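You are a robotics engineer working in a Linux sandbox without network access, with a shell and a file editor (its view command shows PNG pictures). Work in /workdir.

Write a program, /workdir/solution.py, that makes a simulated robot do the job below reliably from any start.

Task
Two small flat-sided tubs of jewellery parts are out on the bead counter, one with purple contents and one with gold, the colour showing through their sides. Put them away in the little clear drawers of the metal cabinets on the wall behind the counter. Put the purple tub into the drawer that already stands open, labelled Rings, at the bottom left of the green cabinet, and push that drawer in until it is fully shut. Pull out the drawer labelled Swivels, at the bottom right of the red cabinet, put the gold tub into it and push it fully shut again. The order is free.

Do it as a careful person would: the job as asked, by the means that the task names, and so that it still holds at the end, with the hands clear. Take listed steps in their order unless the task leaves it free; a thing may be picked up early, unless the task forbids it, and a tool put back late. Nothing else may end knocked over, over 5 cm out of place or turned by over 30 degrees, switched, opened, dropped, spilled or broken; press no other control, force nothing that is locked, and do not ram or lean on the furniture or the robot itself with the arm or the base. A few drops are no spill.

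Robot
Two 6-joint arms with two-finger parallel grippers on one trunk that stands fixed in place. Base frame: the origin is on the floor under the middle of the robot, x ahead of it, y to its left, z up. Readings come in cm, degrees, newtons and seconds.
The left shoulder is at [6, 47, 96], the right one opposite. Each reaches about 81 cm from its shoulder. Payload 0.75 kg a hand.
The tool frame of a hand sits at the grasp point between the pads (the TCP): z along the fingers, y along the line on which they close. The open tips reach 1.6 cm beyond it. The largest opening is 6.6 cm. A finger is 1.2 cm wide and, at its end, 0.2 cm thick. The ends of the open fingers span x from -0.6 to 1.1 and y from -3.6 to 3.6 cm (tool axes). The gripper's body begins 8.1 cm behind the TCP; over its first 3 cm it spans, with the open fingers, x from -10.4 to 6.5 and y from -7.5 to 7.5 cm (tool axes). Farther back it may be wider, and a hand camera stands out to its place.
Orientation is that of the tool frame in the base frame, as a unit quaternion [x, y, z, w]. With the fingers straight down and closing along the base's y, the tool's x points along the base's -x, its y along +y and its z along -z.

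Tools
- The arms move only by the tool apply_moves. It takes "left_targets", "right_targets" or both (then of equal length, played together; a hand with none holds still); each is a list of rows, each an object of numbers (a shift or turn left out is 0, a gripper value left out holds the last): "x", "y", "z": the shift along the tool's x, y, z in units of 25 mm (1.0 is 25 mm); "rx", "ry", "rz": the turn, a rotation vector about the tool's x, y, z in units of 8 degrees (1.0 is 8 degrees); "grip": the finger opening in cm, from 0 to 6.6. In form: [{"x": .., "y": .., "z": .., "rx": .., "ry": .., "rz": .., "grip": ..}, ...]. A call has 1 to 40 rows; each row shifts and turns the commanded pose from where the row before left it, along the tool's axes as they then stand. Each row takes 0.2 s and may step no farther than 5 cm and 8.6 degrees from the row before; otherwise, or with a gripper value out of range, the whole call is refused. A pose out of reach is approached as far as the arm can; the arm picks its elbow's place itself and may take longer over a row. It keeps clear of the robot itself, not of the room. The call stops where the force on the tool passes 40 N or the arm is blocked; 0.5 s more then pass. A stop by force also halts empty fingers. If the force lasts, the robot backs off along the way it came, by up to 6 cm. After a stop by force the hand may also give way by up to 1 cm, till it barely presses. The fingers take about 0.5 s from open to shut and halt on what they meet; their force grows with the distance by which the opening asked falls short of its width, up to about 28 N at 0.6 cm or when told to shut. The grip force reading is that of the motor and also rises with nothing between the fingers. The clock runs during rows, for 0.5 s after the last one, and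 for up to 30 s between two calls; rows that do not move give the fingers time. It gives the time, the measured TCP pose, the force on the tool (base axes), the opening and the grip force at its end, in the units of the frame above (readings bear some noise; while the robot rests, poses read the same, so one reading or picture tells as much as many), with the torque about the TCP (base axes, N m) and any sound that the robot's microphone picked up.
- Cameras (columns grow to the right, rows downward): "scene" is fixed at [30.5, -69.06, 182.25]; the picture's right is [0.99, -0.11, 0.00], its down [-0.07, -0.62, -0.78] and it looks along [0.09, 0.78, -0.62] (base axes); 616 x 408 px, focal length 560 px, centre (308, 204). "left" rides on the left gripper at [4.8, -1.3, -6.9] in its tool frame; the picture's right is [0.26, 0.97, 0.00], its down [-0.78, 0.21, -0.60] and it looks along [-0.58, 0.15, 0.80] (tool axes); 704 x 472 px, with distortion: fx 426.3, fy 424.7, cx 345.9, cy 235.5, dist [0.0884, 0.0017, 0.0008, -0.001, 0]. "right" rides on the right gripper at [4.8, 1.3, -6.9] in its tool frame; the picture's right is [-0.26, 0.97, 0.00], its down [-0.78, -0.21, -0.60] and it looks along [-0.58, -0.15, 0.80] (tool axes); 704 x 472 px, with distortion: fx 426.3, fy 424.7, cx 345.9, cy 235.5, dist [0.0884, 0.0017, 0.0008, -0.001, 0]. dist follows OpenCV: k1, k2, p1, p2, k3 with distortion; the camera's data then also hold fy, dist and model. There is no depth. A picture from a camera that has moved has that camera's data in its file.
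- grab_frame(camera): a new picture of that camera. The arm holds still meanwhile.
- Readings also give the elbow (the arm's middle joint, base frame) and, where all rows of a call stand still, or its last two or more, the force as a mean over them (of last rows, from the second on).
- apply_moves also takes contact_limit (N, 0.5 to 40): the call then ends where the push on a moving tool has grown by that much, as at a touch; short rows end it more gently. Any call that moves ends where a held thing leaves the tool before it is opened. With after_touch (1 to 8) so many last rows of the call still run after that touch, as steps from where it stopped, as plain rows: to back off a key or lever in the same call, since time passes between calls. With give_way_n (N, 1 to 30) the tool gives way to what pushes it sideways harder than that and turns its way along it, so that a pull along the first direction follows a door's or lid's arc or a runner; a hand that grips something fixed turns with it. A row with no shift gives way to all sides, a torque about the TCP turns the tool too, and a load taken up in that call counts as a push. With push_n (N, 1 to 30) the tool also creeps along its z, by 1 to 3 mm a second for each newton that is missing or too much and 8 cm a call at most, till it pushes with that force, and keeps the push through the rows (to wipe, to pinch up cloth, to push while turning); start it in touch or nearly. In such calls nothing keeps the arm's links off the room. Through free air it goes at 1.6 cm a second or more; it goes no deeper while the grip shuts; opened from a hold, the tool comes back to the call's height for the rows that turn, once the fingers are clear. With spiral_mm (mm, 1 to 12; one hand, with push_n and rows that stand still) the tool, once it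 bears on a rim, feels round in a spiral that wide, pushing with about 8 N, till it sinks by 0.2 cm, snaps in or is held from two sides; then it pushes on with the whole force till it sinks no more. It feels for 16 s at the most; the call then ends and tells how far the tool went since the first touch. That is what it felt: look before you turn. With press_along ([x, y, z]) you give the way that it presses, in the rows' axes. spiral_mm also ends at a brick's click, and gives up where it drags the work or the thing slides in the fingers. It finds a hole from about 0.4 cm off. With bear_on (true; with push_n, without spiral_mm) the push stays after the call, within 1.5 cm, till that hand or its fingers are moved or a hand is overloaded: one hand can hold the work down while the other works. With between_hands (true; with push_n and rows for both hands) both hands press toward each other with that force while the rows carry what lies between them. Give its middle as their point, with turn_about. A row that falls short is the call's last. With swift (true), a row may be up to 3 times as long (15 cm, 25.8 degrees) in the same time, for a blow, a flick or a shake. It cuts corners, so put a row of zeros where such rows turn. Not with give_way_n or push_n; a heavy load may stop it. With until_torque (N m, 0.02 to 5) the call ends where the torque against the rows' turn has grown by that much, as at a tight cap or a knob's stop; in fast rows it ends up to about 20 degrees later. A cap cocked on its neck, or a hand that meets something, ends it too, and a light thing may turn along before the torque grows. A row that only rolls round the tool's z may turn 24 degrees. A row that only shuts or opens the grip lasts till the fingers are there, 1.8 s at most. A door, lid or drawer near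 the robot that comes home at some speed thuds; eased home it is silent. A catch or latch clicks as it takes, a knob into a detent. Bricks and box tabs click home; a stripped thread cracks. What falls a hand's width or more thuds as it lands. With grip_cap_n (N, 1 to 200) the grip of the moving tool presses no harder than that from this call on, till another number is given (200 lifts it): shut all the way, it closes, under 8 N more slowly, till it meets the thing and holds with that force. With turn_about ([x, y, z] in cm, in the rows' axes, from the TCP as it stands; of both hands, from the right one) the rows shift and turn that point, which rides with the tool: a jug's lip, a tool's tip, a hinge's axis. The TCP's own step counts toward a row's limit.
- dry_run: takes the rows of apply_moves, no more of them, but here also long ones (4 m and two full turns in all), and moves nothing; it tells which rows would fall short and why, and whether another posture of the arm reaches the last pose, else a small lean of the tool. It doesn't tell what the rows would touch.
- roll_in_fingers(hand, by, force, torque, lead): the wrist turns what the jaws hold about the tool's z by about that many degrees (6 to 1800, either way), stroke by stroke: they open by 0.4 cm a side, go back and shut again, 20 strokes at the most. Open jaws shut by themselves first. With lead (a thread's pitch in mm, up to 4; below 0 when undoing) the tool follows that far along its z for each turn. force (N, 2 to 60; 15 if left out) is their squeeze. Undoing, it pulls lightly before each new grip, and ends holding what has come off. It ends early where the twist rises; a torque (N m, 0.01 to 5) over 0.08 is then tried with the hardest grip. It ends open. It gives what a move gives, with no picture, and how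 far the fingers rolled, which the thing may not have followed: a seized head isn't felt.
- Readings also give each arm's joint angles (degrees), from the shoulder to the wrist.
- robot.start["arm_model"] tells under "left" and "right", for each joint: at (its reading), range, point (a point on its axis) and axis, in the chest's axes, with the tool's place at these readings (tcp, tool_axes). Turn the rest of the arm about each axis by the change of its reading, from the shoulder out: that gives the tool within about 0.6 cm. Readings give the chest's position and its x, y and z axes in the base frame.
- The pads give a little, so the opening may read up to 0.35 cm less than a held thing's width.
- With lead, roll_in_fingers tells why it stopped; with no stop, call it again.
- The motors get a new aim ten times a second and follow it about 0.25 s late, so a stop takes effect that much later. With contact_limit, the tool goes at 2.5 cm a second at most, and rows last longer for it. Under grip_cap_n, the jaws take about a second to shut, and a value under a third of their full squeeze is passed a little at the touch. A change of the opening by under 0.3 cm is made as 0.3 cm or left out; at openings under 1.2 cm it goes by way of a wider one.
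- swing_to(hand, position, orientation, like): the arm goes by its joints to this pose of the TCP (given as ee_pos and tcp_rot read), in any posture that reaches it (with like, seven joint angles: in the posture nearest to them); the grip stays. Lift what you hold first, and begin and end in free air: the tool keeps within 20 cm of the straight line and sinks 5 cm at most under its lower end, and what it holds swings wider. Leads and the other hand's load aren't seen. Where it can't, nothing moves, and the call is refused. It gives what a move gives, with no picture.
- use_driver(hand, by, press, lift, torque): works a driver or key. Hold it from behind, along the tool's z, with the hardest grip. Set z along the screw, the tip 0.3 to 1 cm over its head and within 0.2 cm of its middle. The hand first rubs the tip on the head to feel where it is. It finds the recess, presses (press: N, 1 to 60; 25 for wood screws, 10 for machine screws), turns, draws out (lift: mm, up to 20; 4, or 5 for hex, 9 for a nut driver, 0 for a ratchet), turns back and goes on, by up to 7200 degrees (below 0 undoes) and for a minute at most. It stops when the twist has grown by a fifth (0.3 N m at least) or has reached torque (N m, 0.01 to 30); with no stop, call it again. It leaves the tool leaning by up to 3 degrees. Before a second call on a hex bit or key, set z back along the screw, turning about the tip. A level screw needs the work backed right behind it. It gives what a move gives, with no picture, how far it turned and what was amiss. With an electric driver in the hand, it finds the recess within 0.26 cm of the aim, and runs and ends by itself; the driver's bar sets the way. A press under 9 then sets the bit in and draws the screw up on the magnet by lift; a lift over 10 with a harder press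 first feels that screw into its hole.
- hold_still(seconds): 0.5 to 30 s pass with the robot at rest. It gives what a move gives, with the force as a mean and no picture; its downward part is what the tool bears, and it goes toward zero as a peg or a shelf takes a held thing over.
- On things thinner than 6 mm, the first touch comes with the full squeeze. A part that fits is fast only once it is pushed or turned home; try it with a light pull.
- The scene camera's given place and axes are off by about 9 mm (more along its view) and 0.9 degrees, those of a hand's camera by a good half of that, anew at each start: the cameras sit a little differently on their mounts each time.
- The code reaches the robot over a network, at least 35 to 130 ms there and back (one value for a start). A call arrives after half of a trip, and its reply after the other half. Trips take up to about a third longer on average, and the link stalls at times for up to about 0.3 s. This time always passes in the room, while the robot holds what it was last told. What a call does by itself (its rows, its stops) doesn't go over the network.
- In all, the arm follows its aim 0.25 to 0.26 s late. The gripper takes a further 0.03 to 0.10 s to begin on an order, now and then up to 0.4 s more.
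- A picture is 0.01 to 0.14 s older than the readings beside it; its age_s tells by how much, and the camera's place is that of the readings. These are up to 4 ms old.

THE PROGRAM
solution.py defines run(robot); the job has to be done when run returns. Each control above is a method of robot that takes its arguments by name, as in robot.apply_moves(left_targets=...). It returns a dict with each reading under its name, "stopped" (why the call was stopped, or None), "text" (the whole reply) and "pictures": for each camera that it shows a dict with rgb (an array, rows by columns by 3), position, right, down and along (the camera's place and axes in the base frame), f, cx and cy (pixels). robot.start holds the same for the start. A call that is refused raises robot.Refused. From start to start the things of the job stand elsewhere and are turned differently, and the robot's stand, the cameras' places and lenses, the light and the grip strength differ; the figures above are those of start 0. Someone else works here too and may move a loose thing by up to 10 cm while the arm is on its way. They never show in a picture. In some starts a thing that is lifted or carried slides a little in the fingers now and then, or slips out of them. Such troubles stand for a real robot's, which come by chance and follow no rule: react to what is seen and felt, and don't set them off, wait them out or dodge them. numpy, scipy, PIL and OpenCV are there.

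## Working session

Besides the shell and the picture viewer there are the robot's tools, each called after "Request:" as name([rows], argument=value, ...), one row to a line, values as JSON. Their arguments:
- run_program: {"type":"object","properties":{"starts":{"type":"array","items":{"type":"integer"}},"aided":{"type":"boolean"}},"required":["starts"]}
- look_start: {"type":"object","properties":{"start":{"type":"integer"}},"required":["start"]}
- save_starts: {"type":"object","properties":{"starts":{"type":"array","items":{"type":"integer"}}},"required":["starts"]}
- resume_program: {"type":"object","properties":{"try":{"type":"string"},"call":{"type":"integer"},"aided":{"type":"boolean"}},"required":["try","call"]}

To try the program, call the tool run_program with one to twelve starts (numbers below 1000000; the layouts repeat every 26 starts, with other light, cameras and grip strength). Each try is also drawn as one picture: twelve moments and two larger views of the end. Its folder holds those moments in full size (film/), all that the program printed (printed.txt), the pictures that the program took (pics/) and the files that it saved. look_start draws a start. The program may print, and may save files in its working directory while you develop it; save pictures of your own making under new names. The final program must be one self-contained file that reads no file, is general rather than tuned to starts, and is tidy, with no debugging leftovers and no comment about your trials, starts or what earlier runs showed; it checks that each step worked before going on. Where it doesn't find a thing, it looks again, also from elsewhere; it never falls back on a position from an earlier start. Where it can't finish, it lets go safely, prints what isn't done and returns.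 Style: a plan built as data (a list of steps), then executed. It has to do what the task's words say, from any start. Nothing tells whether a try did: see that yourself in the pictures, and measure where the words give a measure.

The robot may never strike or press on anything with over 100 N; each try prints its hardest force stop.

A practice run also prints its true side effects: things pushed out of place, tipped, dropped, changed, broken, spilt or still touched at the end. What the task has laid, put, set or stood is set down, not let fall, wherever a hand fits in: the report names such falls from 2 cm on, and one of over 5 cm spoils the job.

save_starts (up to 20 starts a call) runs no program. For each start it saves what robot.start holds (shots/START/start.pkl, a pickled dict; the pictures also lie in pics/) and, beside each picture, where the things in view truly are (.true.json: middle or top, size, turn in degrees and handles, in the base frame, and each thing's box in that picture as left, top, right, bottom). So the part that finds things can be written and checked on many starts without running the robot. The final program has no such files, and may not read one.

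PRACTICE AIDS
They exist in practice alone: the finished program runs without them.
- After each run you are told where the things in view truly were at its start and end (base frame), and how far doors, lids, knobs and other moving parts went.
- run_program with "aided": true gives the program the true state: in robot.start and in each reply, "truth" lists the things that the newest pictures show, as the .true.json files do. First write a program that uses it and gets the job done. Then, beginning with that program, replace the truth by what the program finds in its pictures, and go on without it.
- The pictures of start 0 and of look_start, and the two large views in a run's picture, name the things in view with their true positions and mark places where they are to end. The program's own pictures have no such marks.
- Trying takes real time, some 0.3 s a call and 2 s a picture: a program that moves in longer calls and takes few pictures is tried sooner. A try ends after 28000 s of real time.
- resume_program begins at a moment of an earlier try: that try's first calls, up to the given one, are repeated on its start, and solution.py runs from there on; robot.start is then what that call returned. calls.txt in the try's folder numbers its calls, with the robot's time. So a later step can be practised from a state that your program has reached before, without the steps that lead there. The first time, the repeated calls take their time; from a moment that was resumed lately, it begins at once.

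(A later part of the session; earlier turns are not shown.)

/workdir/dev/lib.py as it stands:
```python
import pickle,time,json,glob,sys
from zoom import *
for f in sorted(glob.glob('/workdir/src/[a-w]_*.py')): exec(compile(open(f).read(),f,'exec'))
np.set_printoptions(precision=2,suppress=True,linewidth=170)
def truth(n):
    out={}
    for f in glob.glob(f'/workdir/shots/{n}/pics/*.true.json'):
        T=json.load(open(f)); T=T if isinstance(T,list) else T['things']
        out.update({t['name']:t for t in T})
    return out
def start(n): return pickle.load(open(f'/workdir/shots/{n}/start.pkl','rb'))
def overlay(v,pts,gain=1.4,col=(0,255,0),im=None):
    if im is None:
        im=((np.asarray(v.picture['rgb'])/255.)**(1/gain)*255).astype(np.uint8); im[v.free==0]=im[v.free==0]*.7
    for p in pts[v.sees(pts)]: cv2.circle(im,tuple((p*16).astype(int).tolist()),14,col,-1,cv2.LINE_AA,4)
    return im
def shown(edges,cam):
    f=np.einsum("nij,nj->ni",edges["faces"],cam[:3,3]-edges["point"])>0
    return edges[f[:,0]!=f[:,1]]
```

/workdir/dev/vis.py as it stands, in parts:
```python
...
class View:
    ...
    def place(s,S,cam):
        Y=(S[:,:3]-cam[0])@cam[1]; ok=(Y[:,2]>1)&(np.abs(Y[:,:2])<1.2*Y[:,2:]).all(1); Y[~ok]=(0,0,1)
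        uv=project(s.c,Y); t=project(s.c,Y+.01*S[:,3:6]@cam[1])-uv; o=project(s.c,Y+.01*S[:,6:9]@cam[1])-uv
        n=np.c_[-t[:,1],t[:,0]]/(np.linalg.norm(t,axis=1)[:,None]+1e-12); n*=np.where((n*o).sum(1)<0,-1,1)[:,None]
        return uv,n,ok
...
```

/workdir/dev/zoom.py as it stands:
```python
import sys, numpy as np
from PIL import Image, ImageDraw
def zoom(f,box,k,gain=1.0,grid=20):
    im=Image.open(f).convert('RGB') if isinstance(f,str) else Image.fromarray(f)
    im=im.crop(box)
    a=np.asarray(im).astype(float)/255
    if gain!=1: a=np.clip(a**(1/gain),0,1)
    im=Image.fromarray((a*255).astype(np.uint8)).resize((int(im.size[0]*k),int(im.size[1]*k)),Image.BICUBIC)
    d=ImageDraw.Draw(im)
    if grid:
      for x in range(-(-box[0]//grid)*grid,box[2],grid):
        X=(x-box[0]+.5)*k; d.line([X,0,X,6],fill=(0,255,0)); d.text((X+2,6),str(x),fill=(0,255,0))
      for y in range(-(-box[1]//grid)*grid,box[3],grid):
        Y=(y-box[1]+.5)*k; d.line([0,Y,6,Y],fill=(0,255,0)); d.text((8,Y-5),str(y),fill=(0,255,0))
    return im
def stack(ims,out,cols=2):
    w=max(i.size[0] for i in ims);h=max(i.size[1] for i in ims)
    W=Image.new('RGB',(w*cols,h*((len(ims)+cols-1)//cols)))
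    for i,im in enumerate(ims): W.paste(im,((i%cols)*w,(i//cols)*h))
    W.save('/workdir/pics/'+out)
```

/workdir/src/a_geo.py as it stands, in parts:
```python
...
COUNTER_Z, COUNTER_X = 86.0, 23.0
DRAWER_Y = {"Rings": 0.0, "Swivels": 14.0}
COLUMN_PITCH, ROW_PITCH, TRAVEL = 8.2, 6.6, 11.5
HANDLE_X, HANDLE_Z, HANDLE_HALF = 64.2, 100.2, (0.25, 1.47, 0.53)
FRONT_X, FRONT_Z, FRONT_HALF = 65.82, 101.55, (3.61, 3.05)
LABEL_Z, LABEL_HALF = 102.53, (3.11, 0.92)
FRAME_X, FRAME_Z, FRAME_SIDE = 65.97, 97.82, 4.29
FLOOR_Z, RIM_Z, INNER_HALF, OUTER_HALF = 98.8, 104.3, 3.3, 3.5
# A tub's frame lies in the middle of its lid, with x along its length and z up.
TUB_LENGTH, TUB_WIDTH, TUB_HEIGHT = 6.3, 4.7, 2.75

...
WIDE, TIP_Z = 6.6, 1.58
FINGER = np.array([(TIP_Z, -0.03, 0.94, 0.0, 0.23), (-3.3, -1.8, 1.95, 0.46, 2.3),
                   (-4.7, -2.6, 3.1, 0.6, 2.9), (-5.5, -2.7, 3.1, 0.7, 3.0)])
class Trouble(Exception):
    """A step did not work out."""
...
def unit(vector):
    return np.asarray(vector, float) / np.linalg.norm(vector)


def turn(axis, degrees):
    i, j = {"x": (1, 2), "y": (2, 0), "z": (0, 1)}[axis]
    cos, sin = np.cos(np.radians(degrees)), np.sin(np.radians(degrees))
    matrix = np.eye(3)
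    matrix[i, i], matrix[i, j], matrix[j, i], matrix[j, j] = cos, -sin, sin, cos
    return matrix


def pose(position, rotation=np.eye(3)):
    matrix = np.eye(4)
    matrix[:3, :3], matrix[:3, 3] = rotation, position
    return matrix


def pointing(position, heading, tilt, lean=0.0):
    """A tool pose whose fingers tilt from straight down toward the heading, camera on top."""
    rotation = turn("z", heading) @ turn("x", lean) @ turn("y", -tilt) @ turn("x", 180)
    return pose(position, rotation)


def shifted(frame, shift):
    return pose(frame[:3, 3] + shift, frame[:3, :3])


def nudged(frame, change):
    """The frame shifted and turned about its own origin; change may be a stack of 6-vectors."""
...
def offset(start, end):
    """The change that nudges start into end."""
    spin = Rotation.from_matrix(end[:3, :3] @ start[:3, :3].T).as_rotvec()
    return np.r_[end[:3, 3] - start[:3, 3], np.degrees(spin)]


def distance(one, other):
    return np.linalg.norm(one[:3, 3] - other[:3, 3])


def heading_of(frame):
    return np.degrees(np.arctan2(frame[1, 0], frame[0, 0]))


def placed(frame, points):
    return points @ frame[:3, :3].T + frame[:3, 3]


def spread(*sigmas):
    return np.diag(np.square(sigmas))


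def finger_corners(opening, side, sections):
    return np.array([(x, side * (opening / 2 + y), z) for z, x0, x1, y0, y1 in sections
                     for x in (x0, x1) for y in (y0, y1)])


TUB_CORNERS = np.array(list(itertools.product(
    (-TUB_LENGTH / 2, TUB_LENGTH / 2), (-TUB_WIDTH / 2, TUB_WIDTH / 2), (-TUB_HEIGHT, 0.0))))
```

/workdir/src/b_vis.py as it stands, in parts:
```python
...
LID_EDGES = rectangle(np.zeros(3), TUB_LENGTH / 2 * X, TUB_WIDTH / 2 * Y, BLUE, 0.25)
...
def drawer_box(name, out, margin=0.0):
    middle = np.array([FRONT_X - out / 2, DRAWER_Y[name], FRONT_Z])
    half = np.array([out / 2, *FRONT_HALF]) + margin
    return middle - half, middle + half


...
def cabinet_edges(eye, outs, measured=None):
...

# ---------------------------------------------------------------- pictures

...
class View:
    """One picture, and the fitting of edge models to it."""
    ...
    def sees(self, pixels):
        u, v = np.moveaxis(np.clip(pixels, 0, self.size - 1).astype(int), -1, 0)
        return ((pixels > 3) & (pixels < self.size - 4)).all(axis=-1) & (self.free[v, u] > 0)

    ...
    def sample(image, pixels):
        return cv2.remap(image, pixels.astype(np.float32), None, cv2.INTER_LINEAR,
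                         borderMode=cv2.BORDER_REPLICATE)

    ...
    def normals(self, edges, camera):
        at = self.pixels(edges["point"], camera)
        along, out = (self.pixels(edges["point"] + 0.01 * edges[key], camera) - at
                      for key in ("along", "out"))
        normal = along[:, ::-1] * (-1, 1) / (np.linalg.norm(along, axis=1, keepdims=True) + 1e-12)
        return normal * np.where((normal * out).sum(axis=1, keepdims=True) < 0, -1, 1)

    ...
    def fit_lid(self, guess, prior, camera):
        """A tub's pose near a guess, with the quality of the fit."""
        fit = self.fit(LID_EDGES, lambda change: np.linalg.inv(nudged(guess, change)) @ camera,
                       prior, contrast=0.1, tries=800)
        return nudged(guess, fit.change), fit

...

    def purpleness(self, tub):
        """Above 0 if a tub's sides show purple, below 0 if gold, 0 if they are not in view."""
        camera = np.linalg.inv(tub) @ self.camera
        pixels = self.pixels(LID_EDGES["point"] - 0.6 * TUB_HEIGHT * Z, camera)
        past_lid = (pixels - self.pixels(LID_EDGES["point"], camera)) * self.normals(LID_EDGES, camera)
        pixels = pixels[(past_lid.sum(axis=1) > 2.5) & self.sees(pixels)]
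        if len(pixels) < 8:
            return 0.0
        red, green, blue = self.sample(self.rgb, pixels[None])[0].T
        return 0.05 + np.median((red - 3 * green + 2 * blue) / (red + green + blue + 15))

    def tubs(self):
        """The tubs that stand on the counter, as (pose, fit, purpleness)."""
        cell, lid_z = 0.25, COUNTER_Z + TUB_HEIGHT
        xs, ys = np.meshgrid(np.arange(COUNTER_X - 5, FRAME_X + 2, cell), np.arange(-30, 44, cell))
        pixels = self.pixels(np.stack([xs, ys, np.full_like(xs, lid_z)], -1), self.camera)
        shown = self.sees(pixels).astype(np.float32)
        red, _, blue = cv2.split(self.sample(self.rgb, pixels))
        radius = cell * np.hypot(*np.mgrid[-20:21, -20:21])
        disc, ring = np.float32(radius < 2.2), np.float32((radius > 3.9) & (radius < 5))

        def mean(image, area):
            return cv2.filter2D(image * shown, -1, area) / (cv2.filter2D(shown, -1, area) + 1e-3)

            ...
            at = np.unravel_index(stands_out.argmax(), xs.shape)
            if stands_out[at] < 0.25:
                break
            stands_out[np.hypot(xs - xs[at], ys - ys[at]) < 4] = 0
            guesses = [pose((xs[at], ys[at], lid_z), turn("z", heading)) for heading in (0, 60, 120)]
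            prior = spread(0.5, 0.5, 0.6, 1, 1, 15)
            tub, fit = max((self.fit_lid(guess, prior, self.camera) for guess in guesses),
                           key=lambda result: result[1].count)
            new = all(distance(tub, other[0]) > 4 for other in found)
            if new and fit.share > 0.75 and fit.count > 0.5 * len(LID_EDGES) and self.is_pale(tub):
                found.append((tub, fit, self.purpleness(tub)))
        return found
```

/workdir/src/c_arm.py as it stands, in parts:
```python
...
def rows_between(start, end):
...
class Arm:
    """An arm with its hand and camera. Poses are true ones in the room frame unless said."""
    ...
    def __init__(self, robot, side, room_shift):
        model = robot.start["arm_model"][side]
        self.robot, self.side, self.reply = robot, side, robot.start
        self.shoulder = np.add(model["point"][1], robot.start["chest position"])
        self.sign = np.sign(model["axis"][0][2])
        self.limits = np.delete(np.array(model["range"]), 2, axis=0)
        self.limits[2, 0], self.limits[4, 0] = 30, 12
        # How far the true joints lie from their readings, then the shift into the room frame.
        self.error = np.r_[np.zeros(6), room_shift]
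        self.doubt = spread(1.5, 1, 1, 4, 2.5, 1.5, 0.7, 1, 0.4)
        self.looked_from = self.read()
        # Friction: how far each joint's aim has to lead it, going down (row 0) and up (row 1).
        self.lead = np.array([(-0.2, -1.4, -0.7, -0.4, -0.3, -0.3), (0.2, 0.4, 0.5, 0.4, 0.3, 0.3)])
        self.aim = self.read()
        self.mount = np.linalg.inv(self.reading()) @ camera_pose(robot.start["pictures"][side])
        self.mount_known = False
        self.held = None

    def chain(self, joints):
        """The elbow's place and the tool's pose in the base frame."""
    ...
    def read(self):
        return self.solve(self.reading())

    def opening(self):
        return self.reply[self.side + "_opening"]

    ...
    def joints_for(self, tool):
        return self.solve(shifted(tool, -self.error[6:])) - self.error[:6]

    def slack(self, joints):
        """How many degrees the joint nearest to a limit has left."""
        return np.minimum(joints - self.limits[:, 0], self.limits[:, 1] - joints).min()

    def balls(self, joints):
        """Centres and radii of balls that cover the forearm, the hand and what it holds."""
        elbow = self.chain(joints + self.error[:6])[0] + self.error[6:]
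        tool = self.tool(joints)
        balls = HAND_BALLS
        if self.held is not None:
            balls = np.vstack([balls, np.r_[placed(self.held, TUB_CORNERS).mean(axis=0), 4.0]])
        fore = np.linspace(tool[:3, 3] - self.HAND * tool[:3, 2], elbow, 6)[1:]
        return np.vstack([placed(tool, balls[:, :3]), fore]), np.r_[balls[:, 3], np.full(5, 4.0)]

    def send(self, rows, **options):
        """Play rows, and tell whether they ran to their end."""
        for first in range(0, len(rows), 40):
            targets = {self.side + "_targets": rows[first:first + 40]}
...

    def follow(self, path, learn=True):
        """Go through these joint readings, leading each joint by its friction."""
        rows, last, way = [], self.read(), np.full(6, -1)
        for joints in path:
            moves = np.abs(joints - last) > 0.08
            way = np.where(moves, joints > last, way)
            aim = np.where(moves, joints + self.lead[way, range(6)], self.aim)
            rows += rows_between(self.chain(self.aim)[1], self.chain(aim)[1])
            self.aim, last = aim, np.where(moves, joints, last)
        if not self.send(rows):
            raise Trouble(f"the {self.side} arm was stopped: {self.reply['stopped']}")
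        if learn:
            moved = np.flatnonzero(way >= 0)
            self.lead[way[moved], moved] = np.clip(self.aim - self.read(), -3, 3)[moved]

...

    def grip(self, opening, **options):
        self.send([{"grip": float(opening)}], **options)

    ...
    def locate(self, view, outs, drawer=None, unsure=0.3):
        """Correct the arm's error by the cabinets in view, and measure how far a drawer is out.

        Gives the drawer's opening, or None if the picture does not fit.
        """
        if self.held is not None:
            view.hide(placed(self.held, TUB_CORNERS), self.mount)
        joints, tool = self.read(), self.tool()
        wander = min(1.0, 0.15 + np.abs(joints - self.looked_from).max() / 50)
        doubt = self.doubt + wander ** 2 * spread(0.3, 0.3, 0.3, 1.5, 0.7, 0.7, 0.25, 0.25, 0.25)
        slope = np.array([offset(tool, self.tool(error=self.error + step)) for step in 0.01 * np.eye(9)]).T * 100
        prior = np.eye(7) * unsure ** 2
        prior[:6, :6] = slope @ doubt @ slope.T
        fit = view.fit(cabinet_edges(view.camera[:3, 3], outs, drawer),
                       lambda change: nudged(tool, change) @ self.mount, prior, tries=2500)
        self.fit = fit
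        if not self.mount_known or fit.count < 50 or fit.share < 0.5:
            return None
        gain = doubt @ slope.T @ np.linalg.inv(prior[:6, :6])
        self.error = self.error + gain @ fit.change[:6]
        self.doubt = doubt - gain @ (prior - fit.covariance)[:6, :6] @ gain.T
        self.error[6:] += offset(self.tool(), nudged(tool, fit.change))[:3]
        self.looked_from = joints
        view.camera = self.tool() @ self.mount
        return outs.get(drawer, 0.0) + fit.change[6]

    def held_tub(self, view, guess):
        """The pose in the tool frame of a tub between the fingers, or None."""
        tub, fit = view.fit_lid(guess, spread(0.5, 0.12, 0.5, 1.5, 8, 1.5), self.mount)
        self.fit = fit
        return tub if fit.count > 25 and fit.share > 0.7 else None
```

View /workdir/pics/m.png

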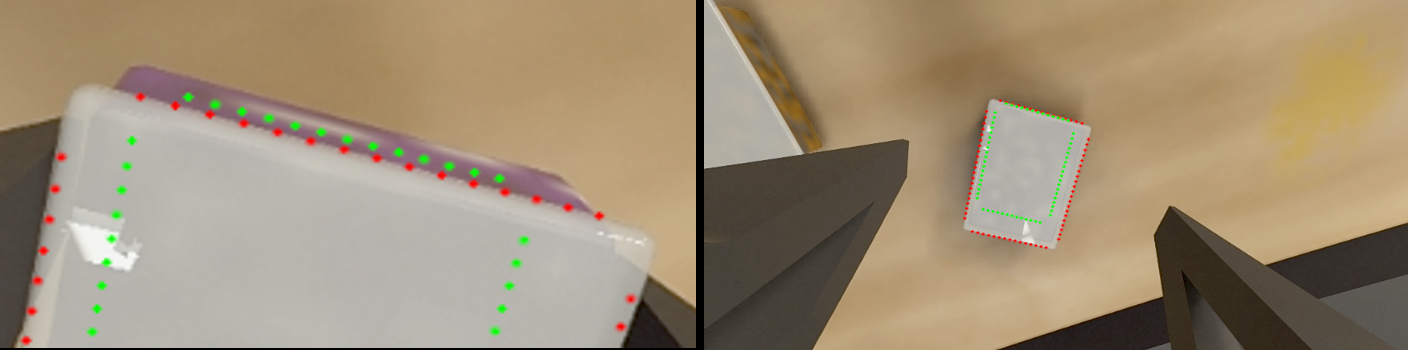

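```bash
cd /workdir/src; python - <<'E'
s=open('a_geo.py').read()
s=s.replace("TUB_LENGTH, TUB_WIDTH, TUB_HEIGHT = 6.3, 4.7, 2.75","TUB_LENGTH, TUB_WIDTH, TUB_HEIGHT = 6.3, 4.7, 2.65")
s=s.replace('''def placed(frame, points):''','''def slant(frame):
    """How far a frame's z leans from the vertical."""
    return np.degrees(np.arccos(np.clip(frame[2, 2], -1, 1)))


def level(frame):
    return pose(frame[:3, 3], turn("z", heading_of(frame)))


def with_point_at(frame, point, place):
    """The frame shifted so that this point of it lies at that place."""
    return pose(place - frame[:3, :3] @ point, frame[:3, :3])


def placed(frame, points):''')
s=s.replace('''def pointing(position, heading, tilt, lean=0.0):''','''def pointing(heading, tilt, lean=0.0, at=(0, 0, 0)):''').replace("    return pose(position, rotation)\n","    return pose(at, rotation)\n")
open('a_geo.py','w').write(s)

s=open('b_vis.py').read()
i=s.index('    def purpleness'); j=s.index('    def tubs')
s=s[:i]+'''    def colour(self, tub):
        """What shows through a tub's sides: "purple", "gold", or None if that cannot be told."""
        camera = np.linalg.inv(tub) @ self.camera
        top = self.pixels(LID_EDGES["point"], camera)
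        foot = self.pixels(LID_EDGES["point"] - 0.15 * LID_EDGES["out"] - TUB_HEIGHT * Z, camera)
        band = ((foot - top) * self.normals(LID_EDGES, camera)).sum(axis=1)
        pixels = 0.4 * top + 0.6 * foot
        pixels = pixels[(band > max(4, 0.6 * band.max())) & self.sees(pixels)]
        if len(pixels) < 8:
            return None
        red, green, blue = self.sample(self.rgb, pixels[None])[0].T
        violet = np.median((red - 3 * green + 2 * blue) / (red + green + blue + 15))
        return "purple" if violet > -0.02 else "gold" if violet < -0.09 else None

    def bare(self, places, tubs):
        """Which places on the counter show bare wood, or are covered by no more than a tub."""
        pixels = self.pixels(places, self.camera)
        red, green, blue = cv2.split(self.sample(self.rgb, pixels) + 5)
        wood = (green > 0.58 * red) & (green < 0.95 * red) & (blue > 0.22 * red) & (blue < green)
        covered = np.zeros(self.free.shape, np.uint8)
        for tub in tubs:
            corners = self.pixels(placed(tub, 1.15 * TUB_CORNERS), self.camera)
            cv2.fillPoly(covered, [cv2.convexHull(corners.astype(np.int32))], 1)
        return (wood & (red > 45) | (self.sample(covered, pixels) > 0)) & self.sees(pixels)

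'''+s[j:]
s=s.replace('''"""The tubs that stand on the counter, as (pose, fit, purpleness)."""''','''"""The poses of the tubs that stand on the counter."""''')
s=s.replace('''            new = all(distance(tub, other[0]) > 4 for other in found)''','''            new = all(distance(tub, other) > 4 for other in found)''')
s=s.replace('''found.append((tub, fit, self.purpleness(tub)))''','''found.append(level(tub))''')
open('b_vis.py','w').write(s)

s=open('c_arm.py').read()
s=s.replace('''        self.aim = self.read()
        self.mount =''','''        self.aim, self.way = self.read(), np.full(6, -1)
        self.mount =''')
s=s.replace('''                self.aim = self.read()
                return False''','''                self.aim, self.way = self.read(), np.full(6, -1)
                return False''')
i=s.index('    def follow'); j=s.index('    def grip')
s=s[:i]+'''    def follow(self, path, touching=False):
        """Go through these joint readings, leading each joint by its friction.

        A joint that goes on as it last went keeps its present lead; one that turns back gets the
        lead that it last needed that way. A move that may end in a touch teaches nothing.
        """
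        rows, start, went = [], self.read(), self.way
        last, lead = start, self.aim - start
        for joints in path:
            moves = np.abs(joints - last) > 0.08
            way = np.where(moves, joints > last, self.way)
            lead = np.where(way == self.way, lead, self.lead[way, range(6)])
            aim = np.where(moves, joints + lead, self.aim)
            rows += rows_between(self.chain(self.aim)[1], self.chain(aim)[1])
            self.aim, self.way, last = aim, way, np.where(moves, joints, last)
        if not self.send(rows):
            raise Trouble(f"the {self.side} arm {self.reply['stopped']}")
        gone = (self.read() - start) * (2 * self.way - 1)
        if touching:
            self.way = np.full(6, -1)
        for k in np.flatnonzero((self.way >= 0) & (gone > 1.0)):
            self.lead[self.way[k], k] = np.clip(self.aim[k] - self.read()[k], -2.5, 2.5)

    def line(self, goal, step=2.0, touching=False):
        """Move the tool straight to the goal, by about step cm a row."""
        start = self.tool()
        change = offset(start, goal)
        count = int(max(np.linalg.norm(change[:3]), np.linalg.norm(change[3:]) / 3) / step) + 1
        path = [self.joints_for(nudged(start, change * (k + 1) / count)) for k in range(count)]
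        if min(map(self.slack, path)) < -10:
            raise Trouble(f"the {self.side} arm does not reach there")
        self.follow(path, touching)

    def settle(self, goal, within=(0.15, 0.12, 0.3)):
        """Move to the goal in free air and take out what friction leaves over."""
        for _ in range(5):
            miss = offset(self.tool(), goal)
            if (np.abs(miss[:3]) < within).all() and np.abs(miss[3:]).max() < 1.2:
                return
            self.line(goal, step=1.2)

'''+s[j:]
s=s.replace("rows, start, went = [], self.read(), self.way","rows, start = [], self.read()")
s=s.replace('''    def slack(self, joints):
        """How many degrees the joint nearest to a limit has left."""
        return np.minimum(joints - self.limits[:, 0], self.limits[:, 1] - joints).min()
''','''    def slack(self, joints):
        """How many degrees the joint nearest to a limit has left."""
        return np.minimum(joints - self.limits[:, 0], self.limits[:, 1] - joints).min()

    def reaches(self, *tools, slack=3.0):
        joints = np.array([self.joints_for(tool) for tool in tools])
        return self.slack(joints) > slack and np.ptp(joints, axis=0).max() < 90

    def above(self, tool, height):
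        """The pose this much higher, drawn toward the shoulder if it would be out of reach."""
        inward = unit((self.shoulder + self.error[6:] - tool[:3, 3]) * (1, 1, 0))
        for back in np.linspace(0, 0.8 * height, 9):
            higher = shifted(tool, height * Z + back * inward)
            if self.joints_for(higher)[2] > self.limits[2, 0] + 2:
                break
        return higher
''')
s=s.replace("fit.count < 50 or fit.share < 0.5","fit.count < 50 or fit.share < 0.45")
open('c_arm.py','w').write(s)
E
cat > d_room.py <<'E'

# ---------------------------------------------------------------- the room, and ways through it

class Room:
    """What is known of the drawers and the counter."""

    CELL = 0.5
    PLACES = np.stack(np.meshgrid(np.arange(10, 66, CELL), np.arange(-45, 55, CELL), COUNTER_Z,
                                  indexing="ij"), axis=-1)[:, :, 0]
    LOW_THINGS_Z = COUNTER_Z + 7
    # The counter, the cabinets, and room for tall things right and left of the work.
    BOXES = [((COUNTER_X - 10, -150, 0), (90, 150, COUNTER_Z)), ((63.9, -150, FRAME_Z), (90, 150, 170)),
             ((28, -150, 0), (66, -21, 111)), ((24, 45, 0), (66, 150, 100))]

    def __init__(self):
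        self.outs = {"Rings": TRAVEL, "Swivels": 0.0}
        self.tubs = []
        self.bare = np.zeros(self.PLACES.shape[:2], bool)
        self.spare = np.zeros(self.bare.shape)

    def take_in(self, view, afresh=False):
        """Note the tubs and the bare wood that a picture shows, and give those tubs."""
        seen = view.tubs()
        kept = [] if afresh else self.tubs
        self.tubs = seen + [old for old in kept if all(distance(old, new) > 4 for new in seen)]
        beyond_edge = self.PLACES[..., 0] < COUNTER_X + 1.5
        self.bare = view.bare(self.PLACES, seen) | beyond_edge | (self.bare & (not afresh))
        cluttered = cv2.morphologyEx(np.uint8(~self.bare), cv2.MORPH_OPEN, np.ones((3, 3)))
        self.spare = self.CELL * cv2.distanceTransform(1 - cluttered, cv2.DIST_L2, 5)
        return seen

    def forget(self, tub):
        self.tubs = [other for other in self.tubs if distance(other, tub) > 3]

    def clearance(self, centres, radii):
        """The least gap between these balls and the furniture."""
        boxes = list(self.BOXES)
        for name, out in self.outs.items():
            low, high = drawer_box(name, out)
            boxes += [(low, high), ((low[0] - 1.9, low[1] + 2, 99.5), (low[0], high[1] - 2, 101))]
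        low, high = np.array(boxes, float).transpose(1, 0, 2)[:, :, None]
        return (np.linalg.norm(centres - np.clip(centres, low, high), axis=2) - radii).min()

    def clutter_gap(self, centres, radii):
        """The least gap between these balls and whatever low thing hides the wood."""
        cells = ((centres[:, :2] - self.PLACES[0, 0, :2]) / self.CELL).round().astype(int)
        i, j = np.clip(cells, 0, np.array(self.spare.shape) - 1).T
        over = np.maximum(centres[:, 2] - self.LOW_THINGS_Z, 0)
        return (np.hypot(self.spare[i, j], over) - radii).min()

    def tub_gap(self, centres, radii, but):
        """The least gap between these balls and the tubs, leaving out the one at that pose."""
        gaps = [np.inf]
        for tub in self.tubs:
            if distance(tub, but) > 3:
                local = placed(np.linalg.inv(tub), centres)
                nearest = np.clip(local, TUB_CORNERS[0], TUB_CORNERS[-1])
                gaps.append((np.linalg.norm(local - nearest, axis=1) - radii).min())
        return min(gaps)


def joint_path(*stops):
    legs = [np.linspace(a, b, int(np.abs(b - a).max() / 5) + 2)[1:] for a, b in zip(stops, stops[1:])]
    return np.concatenate(legs)


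def travel(arm, goal, room, other):
    """Take an arm to these joint readings by the shortest way found that keeps clear."""
    start = arm.read()
    other_centres, other_radii = other.balls(other.read())

    def clearance(joints):
        centres, radii = arm.balls(joints)
        between = np.linalg.norm(centres[:, None] - other_centres, axis=2) - radii[:, None] - other_radii
        over_low_things = (centres[:, 2] - radii).min() - room.LOW_THINGS_Z + 1.5
        return min(room.clearance(centres, radii), between.min() - 2, over_low_things)

    def passable(joints):
        upright = arm.held is None or slant(arm.tool(joints) @ arm.held) < 65
        return upright and arm.slack(joints) > slack and clearance(joints) > margin

    margin = min(3.0, clearance(start), clearance(goal)) - 0.5
    slack = min(0, arm.slack(start), arm.slack(goal)) - 0.1
    detours = []
    for share, spin, back, up in itertools.product((0.2, 0.5, 0.8), (0, 0.5, 1), (0, 6, 12), (0, 5, 10, 16)):
        via = start + (goal - start) * np.r_[np.full(5, share), spin]
        detours.append((start, arm.joints_for(shifted(arm.tool(via), up * Z - back * X)), goal))
    detours.sort(key=lambda stops: np.linalg.norm(np.diff(stops, axis=0) * (2, 2, 2, 1, 1, 0.5), axis=1).sum())
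    for stops in [(start, goal)] + detours:
        path = joint_path(*stops)
        if all(map(passable, path)):
            return arm.follow(path)
    raise Trouble(f"the {arm.side} arm finds no clear way")


# ---------------------------------------------------------------- choosing poses

GRIP_POINT = np.array([0.45, 0, TIP_Z])
GRIP_ON_TUB = np.array([TUB_LENGTH / 2 - 1.0, 0, -1.0])
RELEASE = TUB_WIDTH + 0.5
FINGER_LINES = np.concatenate([
    np.linspace(*finger_corners(RELEASE, side, FINGER[:2]).reshape(2, 4, 3), 25).reshape(-1, 3)
    for side in (-1, 1)])
Grasp = namedtuple("Grasp", "cost arm tool tilt")


def hold(tilt):
    """The pose in the tool frame of a tub that is taken at its end with this tilt."""
    return np.linalg.inv(with_point_at(pointing(0, tilt), GRIP_POINT, GRIP_ON_TUB))


def slants(arm, y, tilts, best_tilt):
    """Orientations for work at a drawer, the plainest first; they turn and lean to gain reach."""
    way = np.sign(y - arm.shoulder[1] - arm.error[7])
    options = itertools.product(tilts, (0, 3, 6, 9, 12, 15), (0, 4, 8))
    options = sorted(options, key=lambda o: abs(o[0] - best_tilt) / 2 + o[1] + o[2])
    return [pointing(way * heading, tilt, way * lean) for tilt, heading, lean in options]


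def lowest_in_drawer(turned, held, drawer, out):
    """The tool pose that holds a tub as low in the drawer as it goes, and the cost of that.

    The cost is how far the tub's middle still sinks, more if its low end is off the floor.
    """
    corners = placed(turned @ held, TUB_CORNERS)
    fingers = placed(turned, FINGER_LINES)
    inside = FRONT_X - out + 0.2
    sunk = np.vstack([corners, fingers[fingers[:, 2] < fingers[:, 2].min() + 0.3]])
    shift = np.array([inside + 1.0 - corners[:, 0].min(),
                      -(sunk[:, 1].min() + sunk[:, 1].max()) / 2, FLOOR_Z - corners[:, 2].min()])
    fingers += shift
    over_wall = fingers[np.abs(fingers[:, 1]) > INNER_HALF + 0.15, 2].min() - RIM_Z + 0.3
    over_front = fingers[fingers[:, 0] < inside, 2].min(initial=np.inf) - FRONT_Z - FRONT_HALF[1]
    gap = max(0.0, -over_wall, -over_front)
    tub_slant = slant(turned @ held)
    if np.ptp(corners[:, 1]) > 2 * INNER_HALF - 0.8 or tub_slant > 52:
        return None, np.inf
    sink = gap + np.ptp(corners[:, 2]) / 2 - TUB_HEIGHT / 2
    tight = 0.3 * (np.ptp(corners[:, 1]) - TUB_WIDTH)
    return shifted(turned, shift + gap * Z + DRAWER_Y[drawer] * Y), sink + gap + tight


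def best_placing(arm, held, drawer, out):
    """The best tool pose for letting go of this tub in the drawer, and its cost."""
    options = [lowest_in_drawer(turned, held, drawer, out)
               for turned in slants(arm, DRAWER_Y[drawer], range(35, 73, 3), 50)]
    for tool, cost in sorted(options, key=lambda option: option[1]):
        if cost < 6 and arm.reaches(tool, shifted(tool, 3 * Z)):
            return tool, cost
    return None, np.inf


def grasps(arm, tub, room, tilts):
    """The ways in which an arm can take a tub; the cost is for being near other things."""
    found = []
    for end, tilt in itertools.product((0, 180), tilts):
        tool = tub @ pose(np.zeros(3), turn("z", end)) @ np.linalg.inv(hold(tilt))
        if not arm.reaches(tool, shifted(tool, 4 * Z), arm.above(tool, 12)):
            continue
        joints = arm.joints_for(tool)
        centres, radii = arm.balls(joints)
        if room.clearance(centres[2:], radii[2:]) < 0.8:
            continue
        cost = (0.4 * max(0, 1.0 - room.clutter_gap(centres, radii))
                + 2.0 * max(0, 0.2 - room.tub_gap(centres, radii, but=tub))
                + 0.02 * max(0, 12 - arm.slack(joints)) + 0.001 * np.abs(joints - arm.read()).max())
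        found.append(Grasp(cost, arm, tool, tilt))
    return found

E
cat > e_job.py <<'E'

# ---------------------------------------------------------------- the steps

class Job:
    """The steps of the plan. Each checks its own outcome and raises Trouble if it is wrong."""

    TILTS = (0, 5, 10, 15, 20, 25, 30)

    def __init__(self, robot):
        self.robot, self.room = robot, Room()
        self.arms, self.scene_camera, self.stowed = [], None, set()

    # ---- looking

    def survey(self):
        """Find the cabinets in the scene picture; that fixes the room frame."""
        view = View(self.robot.grab_frame(camera="scene")["pictures"]["scene"])

        def fit_near(camera, sigma):
            fit = view.fit(cabinet_edges(camera[:3, 3], self.room.outs),
                           lambda change: nudged(camera, change), spread(1.5, sigma, 0.7, 0.6, 0.6, 0.6))
            return fit.count * fit.share, nudged(camera, fit.change)

        fits = [fit_near(shifted(view.camera, y * Y), 6) for y in range(-48, 49, 16)]
        rough = max(fits, key=lambda fit: fit[0])[1]
        fits = [fit_near(shifted(rough, k * COLUMN_PITCH * Y), 1) for k in range(-2, 3)]
        score, self.scene_camera = max(fits, key=lambda fit: fit[0])
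        if score < 500:
            raise Trouble("the cabinets are not in view")
        middle = np.array([HANDLE_X, 7, HANDLE_Z])
        shift = middle - placed(view.camera @ np.linalg.inv(self.scene_camera), middle)
        self.arms = [Arm(self.robot, side, shift * (0.5, 1, 0)) for side in ("left", "right")]

    def look(self, arm, drawer=None, unsure=0.3):
        """Locate a hand by the cabinets, and measure a drawer; looks again from farther back."""
        for attempt in range(3):
            view = arm.view()
            out = arm.locate(view, self.room.outs, drawer, unsure)
            if out is not None:
                if drawer:
                    self.room.outs[drawer] = float(np.clip(out, 0, TRAVEL))
                return view
            arm.line(arm.above(shifted(arm.tool(), -2.5 * X), 2))
        raise Trouble(f"the {arm.side} camera does not make out the cabinets")

    def face(self, arm, drawer, unsure=0.3):
        """Bring a hand to where it overlooks a drawer, or the nearest place it reaches, and look."""
        self.make_room(arm)
        toward = np.sign(arm.shoulder[1] + arm.error[7] - DRAWER_Y[drawer])
        for aside in range(0, 60, 4):
            at = (50, DRAWER_Y[drawer] + toward * aside, 113)
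            for heading in (0, 8, 16):
                goal = pointing(-toward * heading, 66, at=at)
                if arm.reaches(goal, slack=5):
                    self.travel(arm, goal)
                    return self.look(arm, drawer if aside < 10 else None, unsure)
        raise Trouble(f"the {arm.side} arm cannot face the cabinets")

    def scene(self):
        view = View(self.robot.grab_frame(camera="scene")["pictures"]["scene"])
        view.camera = self.scene_camera
        return view

    def views_of_counter(self):
        """The scene camera's picture, and then the hands' pictures from one place after another."""
        yield self.scene()
        for x, y in itertools.product((37, 48), (7, -7, 21)):
            arm = self.nearest(y)
            self.ready(arm)
            heading = np.degrees(np.arctan2(y - arm.shoulder[1] - arm.error[7], x)) / 2
            goal = arm.above(pointing(heading, 38, at=(x, y, 100)), 14)
            if arm.reaches(goal):
                self.travel(arm, goal)
                yield arm.view()
                yield self.scene()

    def find(self, colour):
        """The pose of the tub of this colour on the counter."""
        for count, view in enumerate(self.views_of_counter()):
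            seen = self.room.take_in(view, afresh=count == 0)
            colours = [view.colour(tub) for tub in seen]
            if colours.count(colour) == 1:
                return seen[colours.index(colour)]
            if colours.count(None) == 1 and colour not in colours and len(seen) + len(self.stowed) == 2:
                return seen[colours.index(None)]
        raise Trouble(f"the {colour} tub is nowhere to be seen upright on the counter")

    # ---- moving about

    def nearest(self, y):
        return min(self.arms, key=lambda arm: abs(arm.shoulder[1] + arm.error[7] - y))

    def other(self, arm):
        return self.arms[arm is self.arms[0]]

    def travel(self, arm, goal):
        travel(arm, arm.joints_for(goal), self.room, self.other(arm))

    def park(self, arm):
        """Fold an arm back over its own side, unless it is there."""
        joints = arm.read()
        if abs(joints[0]) > 12 or arm.tool()[0, 3] > 36:
            travel(arm, np.r_[0, -22, 85, 0, 100, joints[5]], self.room, self.other(arm))

    def make_room(self, arm):
        self.park(self.other(arm))

    def ready(self, arm):
        """Clear the way for an arm, and locate its hand if that has not been done."""
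        self.make_room(arm)
        if not arm.mount_known:
            self.face(arm, "Rings")

    def rest(self):
        for arm in self.arms:
            self.park(arm)

    # ---- tubs

    def choose(self, tub, drawer):
        """The best grasp of a tub, and where to stand it first if no arm can take it to the drawer."""
        out = self.room.outs[drawer]
        placing = {(arm, tilt): best_placing(arm, hold(tilt), drawer, out)[1]
                   for arm in self.arms for tilt in self.TILTS}

        def direct(tub):
            options = [(grasp.cost + placing[arm, grasp.tilt], grasp)
                       for arm in self.arms for grasp in grasps(arm, tub, self.room, self.TILTS)]
            return min(options, key=lambda option: option[0], default=(np.inf, None))

        cost, grasp = direct(tub)
        best = cost, grasp, None
        if cost > min(placing.values()) + 1.0:
            firsts = [g for arm in self.arms for g in grasps(arm, tub, self.room, (0, 10, 20, 30, 38))]
            for spot in self.free_spots(tub):
                onward = direct(spot)[0] + 0.8
                for first in firsts:
                    if first.cost + onward < best[0]:
                        for down in grasps(first.arm, spot, self.room, [first.tilt]):
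                            if first.cost + down.cost + onward < best[0]:
                                best = first.cost + down.cost + onward, first, down.tool @ hold(down.tilt)
        if best[1] is None or best[0] == np.inf:
            raise Trouble("the tub is out of reach")
        return best[1:]

    def free_spots(self, tub):
        """Poses on the counter where this tub could stand."""
        for x, y in itertools.product((30, 35, 40), range(-12, 25, 4)):
            centre, radius = np.array([(x, y, COUNTER_Z)]), np.array([5.0])
            if min(self.room.clutter_gap(centre, radius), self.room.tub_gap(centre, radius, but=tub)) > 0:
                for heading in range(0, 180, 30):
                    yield pose((x, y, COUNTER_Z + TUB_HEIGHT), turn("z", heading))

    def pick(self, colour, drawer):
        """Take a tub off the counter. Gives the arm, and where to stand the tub first, if need be."""
        tub = self.find(colour)
        for _ in range(6):
            grasp, spot = self.choose(tub, drawer)
            arm = grasp.arm
            self.ready(arm)
            if distance(arm.tool(), arm.above(grasp.tool, 12)) > 3 or arm.opening() < WIDE - 0.2 \
                    or np.linalg.norm(offset(arm.tool(), grasp.tool)[3:]) > 25:
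                arm.grip(WIDE)
                self.travel(arm, arm.above(grasp.tool, 12))
                view = arm.view()
                near = [new for new in self.room.take_in(view) if distance(new, tub) < 3]
                tub = near[0] if near else self.find(colour)
                continue
            if self.take(arm, grasp, colour):
                return arm, spot
            tub = self.find(colour)
        raise Trouble(f"the {colour} tub could not be taken")

    def take(self, arm, grasp, colour):
        """Come down on a tub, watching it, grip it and lift it. Tells whether it was still there."""
        ideal = hold(grasp.tilt)
        tool = grasp.tool
        for _ in range(4):
            arm.settle(shifted(tool, 3.5 * Z), within=(0.2, 0.2, 0.5))
            view = arm.view()
            tub, fit = view.fit_lid(tool @ ideal, spread(0.8, 0.8, 0.4, 1, 1, 5), view.camera)
            change = offset(tool @ ideal, level(tub))
            if fit.count < 45 or fit.share < 0.75 or np.linalg.norm(change[:2]) > 2.5:
                arm.line(arm.above(tool, 12))
                return False
            tool = level(tub) @ np.linalg.inv(ideal)
            if np.abs(change[:3]).max() < 0.5 and abs(change[5]) < 4:
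                break
        arm.line(shifted(tool, 0.6 * Z), step=0.8)
        arm.settle(tool, within=(0.2, 0.2, 0.2))
        arm.grip(0)
        if abs(arm.opening() - TUB_WIDTH) > 0.5:
            raise Trouble(f"the fingers closed to {arm.opening():.1f} cm, not on the {colour} tub")
        arm.held = np.linalg.inv(arm.tool()) @ level(tub)
        self.room.forget(tub)
        arm.line(shifted(tool, 4 * Z), step=1.0)
        arm.line(arm.above(tool, 12))
        view = arm.view()
        self.check_hold(arm, view)
        if view.colour(arm.tool() @ arm.held) not in (colour, None):
            raise Trouble(f"the tub in the hand is not the {colour} one")
        return True

    def check_hold(self, arm, view):
        """Measure how the tub lies in the fingers now."""
        held = arm.held_tub(view, arm.held) if arm.opening() > TUB_WIDTH - 0.6 else None
        if held is None:
            raise Trouble("the tub is not in the fingers as it should be")
        arm.held = held

    def set_down(self, arm, spot):
        """Stand the held tub on the counter at this pose, and let go."""
        self.travel(arm, arm.above(spot @ np.linalg.inv(arm.held), 12))
        arm.line(shifted(spot @ np.linalg.inv(arm.held), 4 * Z))
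        self.check_hold(arm, arm.view())
        tool = spot @ np.linalg.inv(arm.held)
        arm.line(shifted(tool, 1.0 * Z), step=1.0)
        arm.line(shifted(tool, -0.5 * Z), step=0.4, touching=True)
        self.let_go(arm, WIDE)
        arm.line(shifted(tool, 4 * Z), step=1.0)
        arm.line(arm.above(tool, 12))

    def let_go(self, arm, opening):
        arm.grip(opening)
        arm.held = None

    def stow(self, colour, drawer):
        """Put a tub into an open drawer."""
        for _ in range(3):
            arm, spot = self.pick(colour, drawer)
            if spot is None:
                break
            self.set_down(arm, spot)
        else:
            raise Trouble(f"no arm can take the {colour} tub to its drawer")
        self.face(arm, drawer)
        for height in (6.5, 3.0):
            tool = self.placing(arm, drawer)
            arm.settle(arm.above(tool, height), within=(0.3, 0.15, 0.6))
            view = arm.view()
            self.check_hold(arm, view)
            arm.locate(view, self.room.outs, drawer, 0.1)
        tool = self.placing(arm, drawer)
        arm.settle(shifted(tool, 1.2 * Z), within=(0.3, 0.12, 0.5))
        arm.line(shifted(tool, -0.2 * Z), step=0.4, touching=True)
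        self.let_go(arm, RELEASE)
        arm.line(shifted(tool, 3 * Z), step=0.8)
        arm.grip(WIDE)
        self.check_stowed(arm, colour, drawer)

    def placing(self, arm, drawer):
        tool, _ = best_placing(arm, arm.held, drawer, self.room.outs[drawer])
        if tool is None:
            raise Trouble("the tub lies badly in the fingers")
        return tool

    def check_stowed(self, arm, colour, drawer):
        view = self.face(arm, drawer)
        middle = (FRONT_X - self.room.outs[drawer] + 6, DRAWER_Y[drawer], FLOOR_Z + TUB_HEIGHT)
        tub, fit = view.fit_lid(pose(middle), spread(1.2, 0.4, 0.25, 2, 2, 5), view.camera)
        self.fit = fit
        if fit.count < 35 or fit.share < 0.6 or slant(tub) > 10:
            raise Trouble(f"the {colour} tub is not seen lying in the {drawer} drawer")
        self.stowed.add(colour)

    # ---- drawers

    def working_pose(self, arm, drawer, point, z, xs, tilts, best_tilt):
        """Gives pose(x), with this point of the tool at (x, z) before a drawer, in reach for all xs."""
        for turned in slants(arm, DRAWER_Y[drawer], tilts, best_tilt):
            def at(x):
                return with_point_at(turned, point, (x, DRAWER_Y[drawer], z))
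            if arm.reaches(*map(at, xs), slack=4):
                return at
        raise Trouble(f"the {drawer} drawer is out of reach")

    def pull(self, drawer):
        """Pinch a drawer's handle by its ends and draw the drawer out."""
        arm = self.nearest(DRAWER_Y[drawer])
        self.face(arm, drawer, unsure=0.3 if self.room.outs[drawer] == 0 else 3)
        bar, end = HANDLE_X - self.room.outs[drawer], HANDLE_X - TRAVEL + 0.2
        if bar - end > 0.6:
            at = self.working_pose(arm, drawer, (0.4, 0, TIP_Z - 0.8), HANDLE_Z, (bar, end - 2.5), range(50, 69, 3), 59)
            arm.grip(4.8)
            arm.line(shifted(at(bar - 5), 4 * Z))
            self.look(arm, drawer, 0.1)
            arm.settle(at(bar - 2.2), within=(0.4, 0.15, 0.2))
            arm.locate(arm.view(), self.room.outs)
            arm.settle(at(bar - 0.6), within=(0.3, 0.2, 0.2))
            arm.settle(at(bar), within=(0.15, 0.25, 0.25))
            arm.grip(0, grip_cap_n=15)
            if abs(arm.opening() - 2 * HANDLE_HALF[1]) > 0.6:
                raise Trouble(f"the fingers closed to {arm.opening():.1f} cm, not on the handle")
            self.room.outs[drawer] = HANDLE_X - end
            arm.line(at(end + 1.5), step=0.8)
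            arm.line(at(end), step=0.4, touching=True)
            arm.grip(4.8, grip_cap_n=200)
            arm.line(at(end - 2.5), step=1.0)
            arm.line(shifted(at(end - 2.5), 8 * Z))
            self.face(arm, drawer, unsure=1.0)
        if self.room.outs[drawer] < TRAVEL - 0.9:
            raise Trouble(f"the {drawer} drawer is only {self.room.outs[drawer]:.1f} cm out")

    def shut(self, drawer):
        """Push a drawer home with the closed fingertips on its label."""
        arm = self.nearest(DRAWER_Y[drawer])
        self.face(arm, drawer)
        front = FRONT_X - self.room.outs[drawer]
        at = self.working_pose(arm, drawer, (FINGER[0, 2], 0, TIP_Z), LABEL_Z + 0.4, (front - 2, FRONT_X + 0.6), range(50, 72, 3), 59)
        arm.grip(0)
        arm.line(shifted(at(front - 2), 4 * Z))
        arm.settle(at(front - 1.5), within=(0.5, 0.4, 0.4))
        self.room.outs[drawer] = 0.0
        for beyond in (0.2, 0.45, 0.7):
            arm.line(at(FRONT_X - 1.0), step=0.8)
            arm.line(at(FRONT_X + beyond), step=0.25, touching=True)
            arm.line(shifted(at(FRONT_X - 4), 2 * Z), step=1.2)
            self.look(arm, drawer, 0.4)
            if self.room.outs[drawer] < 0.12:
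                arm.line(shifted(at(FRONT_X - 10), 7 * Z))
                arm.grip(WIDE)
                return
        raise Trouble(f"the {drawer} drawer still stands {self.room.outs[drawer]:.1f} cm out")

    def recover(self):
        pass


PLAN = [
    ("find the cabinets", Job.survey),
    ("put the purple tub into the Rings drawer", Job.stow, "purple", "Rings"),
    ("shut the Rings drawer", Job.shut, "Rings"),
    ("pull out the Swivels drawer", Job.pull, "Swivels"),
    ("put the gold tub into the Swivels drawer", Job.stow, "gold", "Swivels"),
    ("shut the Swivels drawer", Job.shut, "Swivels"),
    ("take the hands clear", Job.rest),
]


def run(robot):
    job = Job(robot)
    for index, (words, step, *arguments) in enumerate(PLAN):
        for _ in range(1):
            try:
                step(job, *arguments)
                break
            except (Trouble, robot.Refused) as trouble:
                print(f"Trying to {words}: {trouble}.")
                job.recover()
        else:
            print("Not done:", "; ".join(entry[0] for entry in PLAN[index:]) + ".")
            return
    print("Both tubs are put away and both drawers are shut.")
E
cd ../dev; cat > t4.py <<'E'
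from lib import *
cv2.setNumThreads(1)
class R:
    def __init__(s,S): s.start=S
    def grab_frame(s,camera): return s.start
def one(n):
    S=start(n); T=truth(n); yr=T['rings drawer']['centre'][1]
    j=Job(R(S)); t0=time.time(); j.survey(); t1=time.time()
    o=f'{n} yr {yr} {j.arms[0].error[6:]+yr*Y} '
    v=j.scene(); seen=j.room.take_in(v,True); 
    for colour,dr in (('purple','Rings'),('gold','Swivels')):
        tr=T['rings tub' if dr=='Rings' else 'swivels tub']; tub=pose(np.add(tr['centre'],[0,-yr,1.25]),turn('z',tr['yaw']+90))
        s=[v.colour(t) for t in seen if distance(t,tub)<1.5]
        j.room.outs={'Rings':11.5*(dr=='Rings'),'Swivels':11.3*(dr!='Rings')}
        try:
            g,spot=j.choose(tub,dr); tool,c=best_placing(g.arm,hold(g.tilt),dr,11.4)
            o+=f'| {s} {g.arm.side[0]} a{g.tilt} c{g.cost:.2f} '
            if spot is not None: o+=f'STAGE {spot[:2,3]} '
            else:
                C=placed(tool@hold(g.tilt),TUB_CORNERS); o+=f'th{slant(tool@hold(g.tilt)):.0f} yaw{heading_of(tool):.0f} gap{C[:,2].min()-FLOOR_Z:.1f} sink{C[:,2].mean()-FLOOR_Z-1.325:.1f} '
        except Trouble as e: o+=f'| {e} '
        j.room.forget(tub)
    return o+f't {t1-t0:.0f} {time.time()-t1:.0f}'
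from multiprocessing import Pool
print('\n'.join(Pool(2).map(one,range(26))))
E
OMP_NUM_THREADS=1 python t4.py
```

```text
0 yr 12.2 [-0.06 -0.35  0.  ] | ['purple'] l a0 c1.04 th41 yaw0 gap0.0 sink1.7 | ['gold'] l a0 c0.07 th38 yaw0 gap0.0 sink1.7 t 7 3
1 yr -22.8 [-0.5  -0.06 -0.  ] | ['purple'] r a0 c0.09 th38 yaw0 gap0.0 sink1.7 | ['gold'] r a0 c0.08 th50 yaw0 gap0.0 sink1.9 t 7 2
2 yr -22.8 [-0.4   0.51  0.  ] | ['purple'] r a0 c0.05 th38 yaw0 gap0.0 sink1.7 | ['gold'] r a0 c0.06 th47 yaw0 gap0.0 sink1.9 t 6 2
3 yr -22.8 [-0.54  0.18 -0.  ] | ['purple'] r a0 c0.08 th38 yaw0 gap0.0 sink1.7 | ['gold'] r a0 c0.06 th50 yaw0 gap0.0 sink1.9 t 6 2
4 yr -2.8 [-0.79  0.78  0.  ] | ['purple'] r a5 c0.06 th51 yaw3 gap0.0 sink2.1 | ['gold'] l a0 c0.15 th47 yaw0 gap0.0 sink1.9 t 8 2
5 yr 12.2 [-0.11 -0.65  0.  ] | [None] l a0 c0.06 th41 yaw0 gap0.0 sink1.7 | [None] l a0 c0.06 th38 yaw0 gap0.0 sink1.7 t 8 2
6 yr -32.8 [ 0.58 -1.66  0.  ] | [None] r a0 c0.07 th38 yaw0 gap0.0 sink1.7 | [None] r a0 c0.08 th38 yaw0 gap0.0 sink1.7 t 6 2
7 yr -22.8 [ 0.33 -0.26  0.  ] | [None] r a0 c0.05 th38 yaw0 gap0.0 sink1.7 | ['gold'] r a0 c0.06 th47 yaw0 gap0.0 sink1.9 t 6 2
8 yr 17.2 [-0.09  0.55  0.  ] | ['purple'] l a0 c1.18 th38 yaw0 gap0.0 sink1.7 | ['gold'] l a0 c0.06 th38 yaw0 gap0.0 sink1.7 t 6 2
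9 yr 2.2 [-0.   -0.04  0.  ] | ['purple'] l a25 c0.12 th43 yaw0 gap0.8 sink2.6 | ['gold'] l a0 c0.08 th38 yaw0 gap0.0 sink1.7 t 6 2
10 yr 2.2 [0.03 2.93 0.  ] | ['purple'] r a15 c0.06 th50 yaw3 gap0.3 sink2.4 | [None] l a0 c0.08 th38 yaw0 gap0.0 sink1.7 t 6 2
11 yr -22.8 [ 0.41 -0.42  0.  ] | ['purple'] r a0 c0.16 th38 yaw0 gap0.0 sink1.7 | ['gold'] r a0 c0.06 th47 yaw0 gap0.0 sink1.9 t 9 2
12 yr -2.8 [ 0.64 -1.53  0.  ] | ['purple'] r a5 c0.07 th51 yaw0 gap0.2 sink2.4 | ['gold'] l a0 c0.05 th38 yaw0 gap0.0 sink1.7 t 7 2
13 yr -2.8 [0.18 1.48 0.  ] | ['purple'] r a5 c0.06 th51 yaw3 gap0.1 sink2.0 | ['gold'] l a0 c0.07 th47 yaw0 gap0.0 sink1.9 t 6 2
14 yr -22.8 [ 0.73  0.31 -0.  ] | [] r a0 c1.14 th38 yaw0 gap0.0 sink1.7 | ['gold'] r a0 c0.14 th47 yaw0 gap0.0 sink1.9 t 8 3
15 yr 12.2 [ 0.59 -1.31  0.  ] | ['purple'] l a0 c0.09 th38 yaw0 gap0.0 sink1.7 | ['gold'] l a0 c0.07 th38 yaw0 gap0.0 sink1.7 t 8 2
16 yr 7.2 [-0.8   1.89  0.  ] | ['purple'] l a5 c0.07 th51 yaw-3 gap0.1 sink2.0 | ['gold'] l a0 c0.06 th38 yaw0 gap0.0 sink1.7 t 10 2
17 yr 7.2 [ 1.04 -1.68  0.  ] | [None] l a0 c0.06 th47 yaw0 gap0.0 sink1.9 | ['gold'] l a0 c0.15 th38 yaw0 gap0.0 sink1.7 t 9 2
18 yr -12.8 [-0.39 -0.14 -0.  ] | [None] r a0 c0.05 th41 yaw0 gap0.0 sink1.7 | ['gold'] l a20 c0.12 th45 yaw-3 gap0.5 sink2.5 t 8 2
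19 yr -2.8 [-0.23  2.26 -0.  ] | ['purple'] r a5 c0.06 th51 yaw3 gap0.1 sink2.0 | ['gold'] l a0 c0.07 th47 yaw0 gap0.0 sink1.9 t 10 2
20 yr 2.2 [ 0.65 -2.5   0.  ] | ['purple'] l a5 c0.06 th51 yaw0 gap0.0 sink2.0 | ['gold'] l a0 c0.20 th38 yaw0 gap0.0 sink1.7 t 9 2
21 yr 2.2 [-0.04 -0.55  0.  ] | the tub is out of reach | ['gold'] l a0 c0.08 th38 yaw0 gap0.0 sink1.7 t 8 3
22 yr -2.8 [0.84 1.76 0.  ] | ['purple'] r a5 c0.07 th51 yaw0 gap0.0 sink2.0 | ['gold'] l a0 c0.05 th44 yaw0 gap0.0 sink1.8 t 8 2
23 yr 2.2 [-0.33 -0.27  0.  ] | [None] l a10 c0.13 th49 yaw-9 gap0.2 sink2.1 | [None] l a0 c0.05 th38 yaw0 gap0.0 sink1.7 t 8 2
24 yr -12.8 [ 0.28 -0.15 -0.  ] | ['purple'] r a0 c0.05 th41 yaw0 gap0.0 sink1.7 | ['gold'] r a0 c0.05 STAGE [30. 16.] t 9 4
25 yr -2.8 [ 0.47 -1.02  0.  ] | ['purple'] r a5 c0.06 th51 yaw6 gap0.1 sink2.2 | ['gold'] l a0 c0.05 th41 yaw0 gap0.0 sink1.7 t 9 2
```

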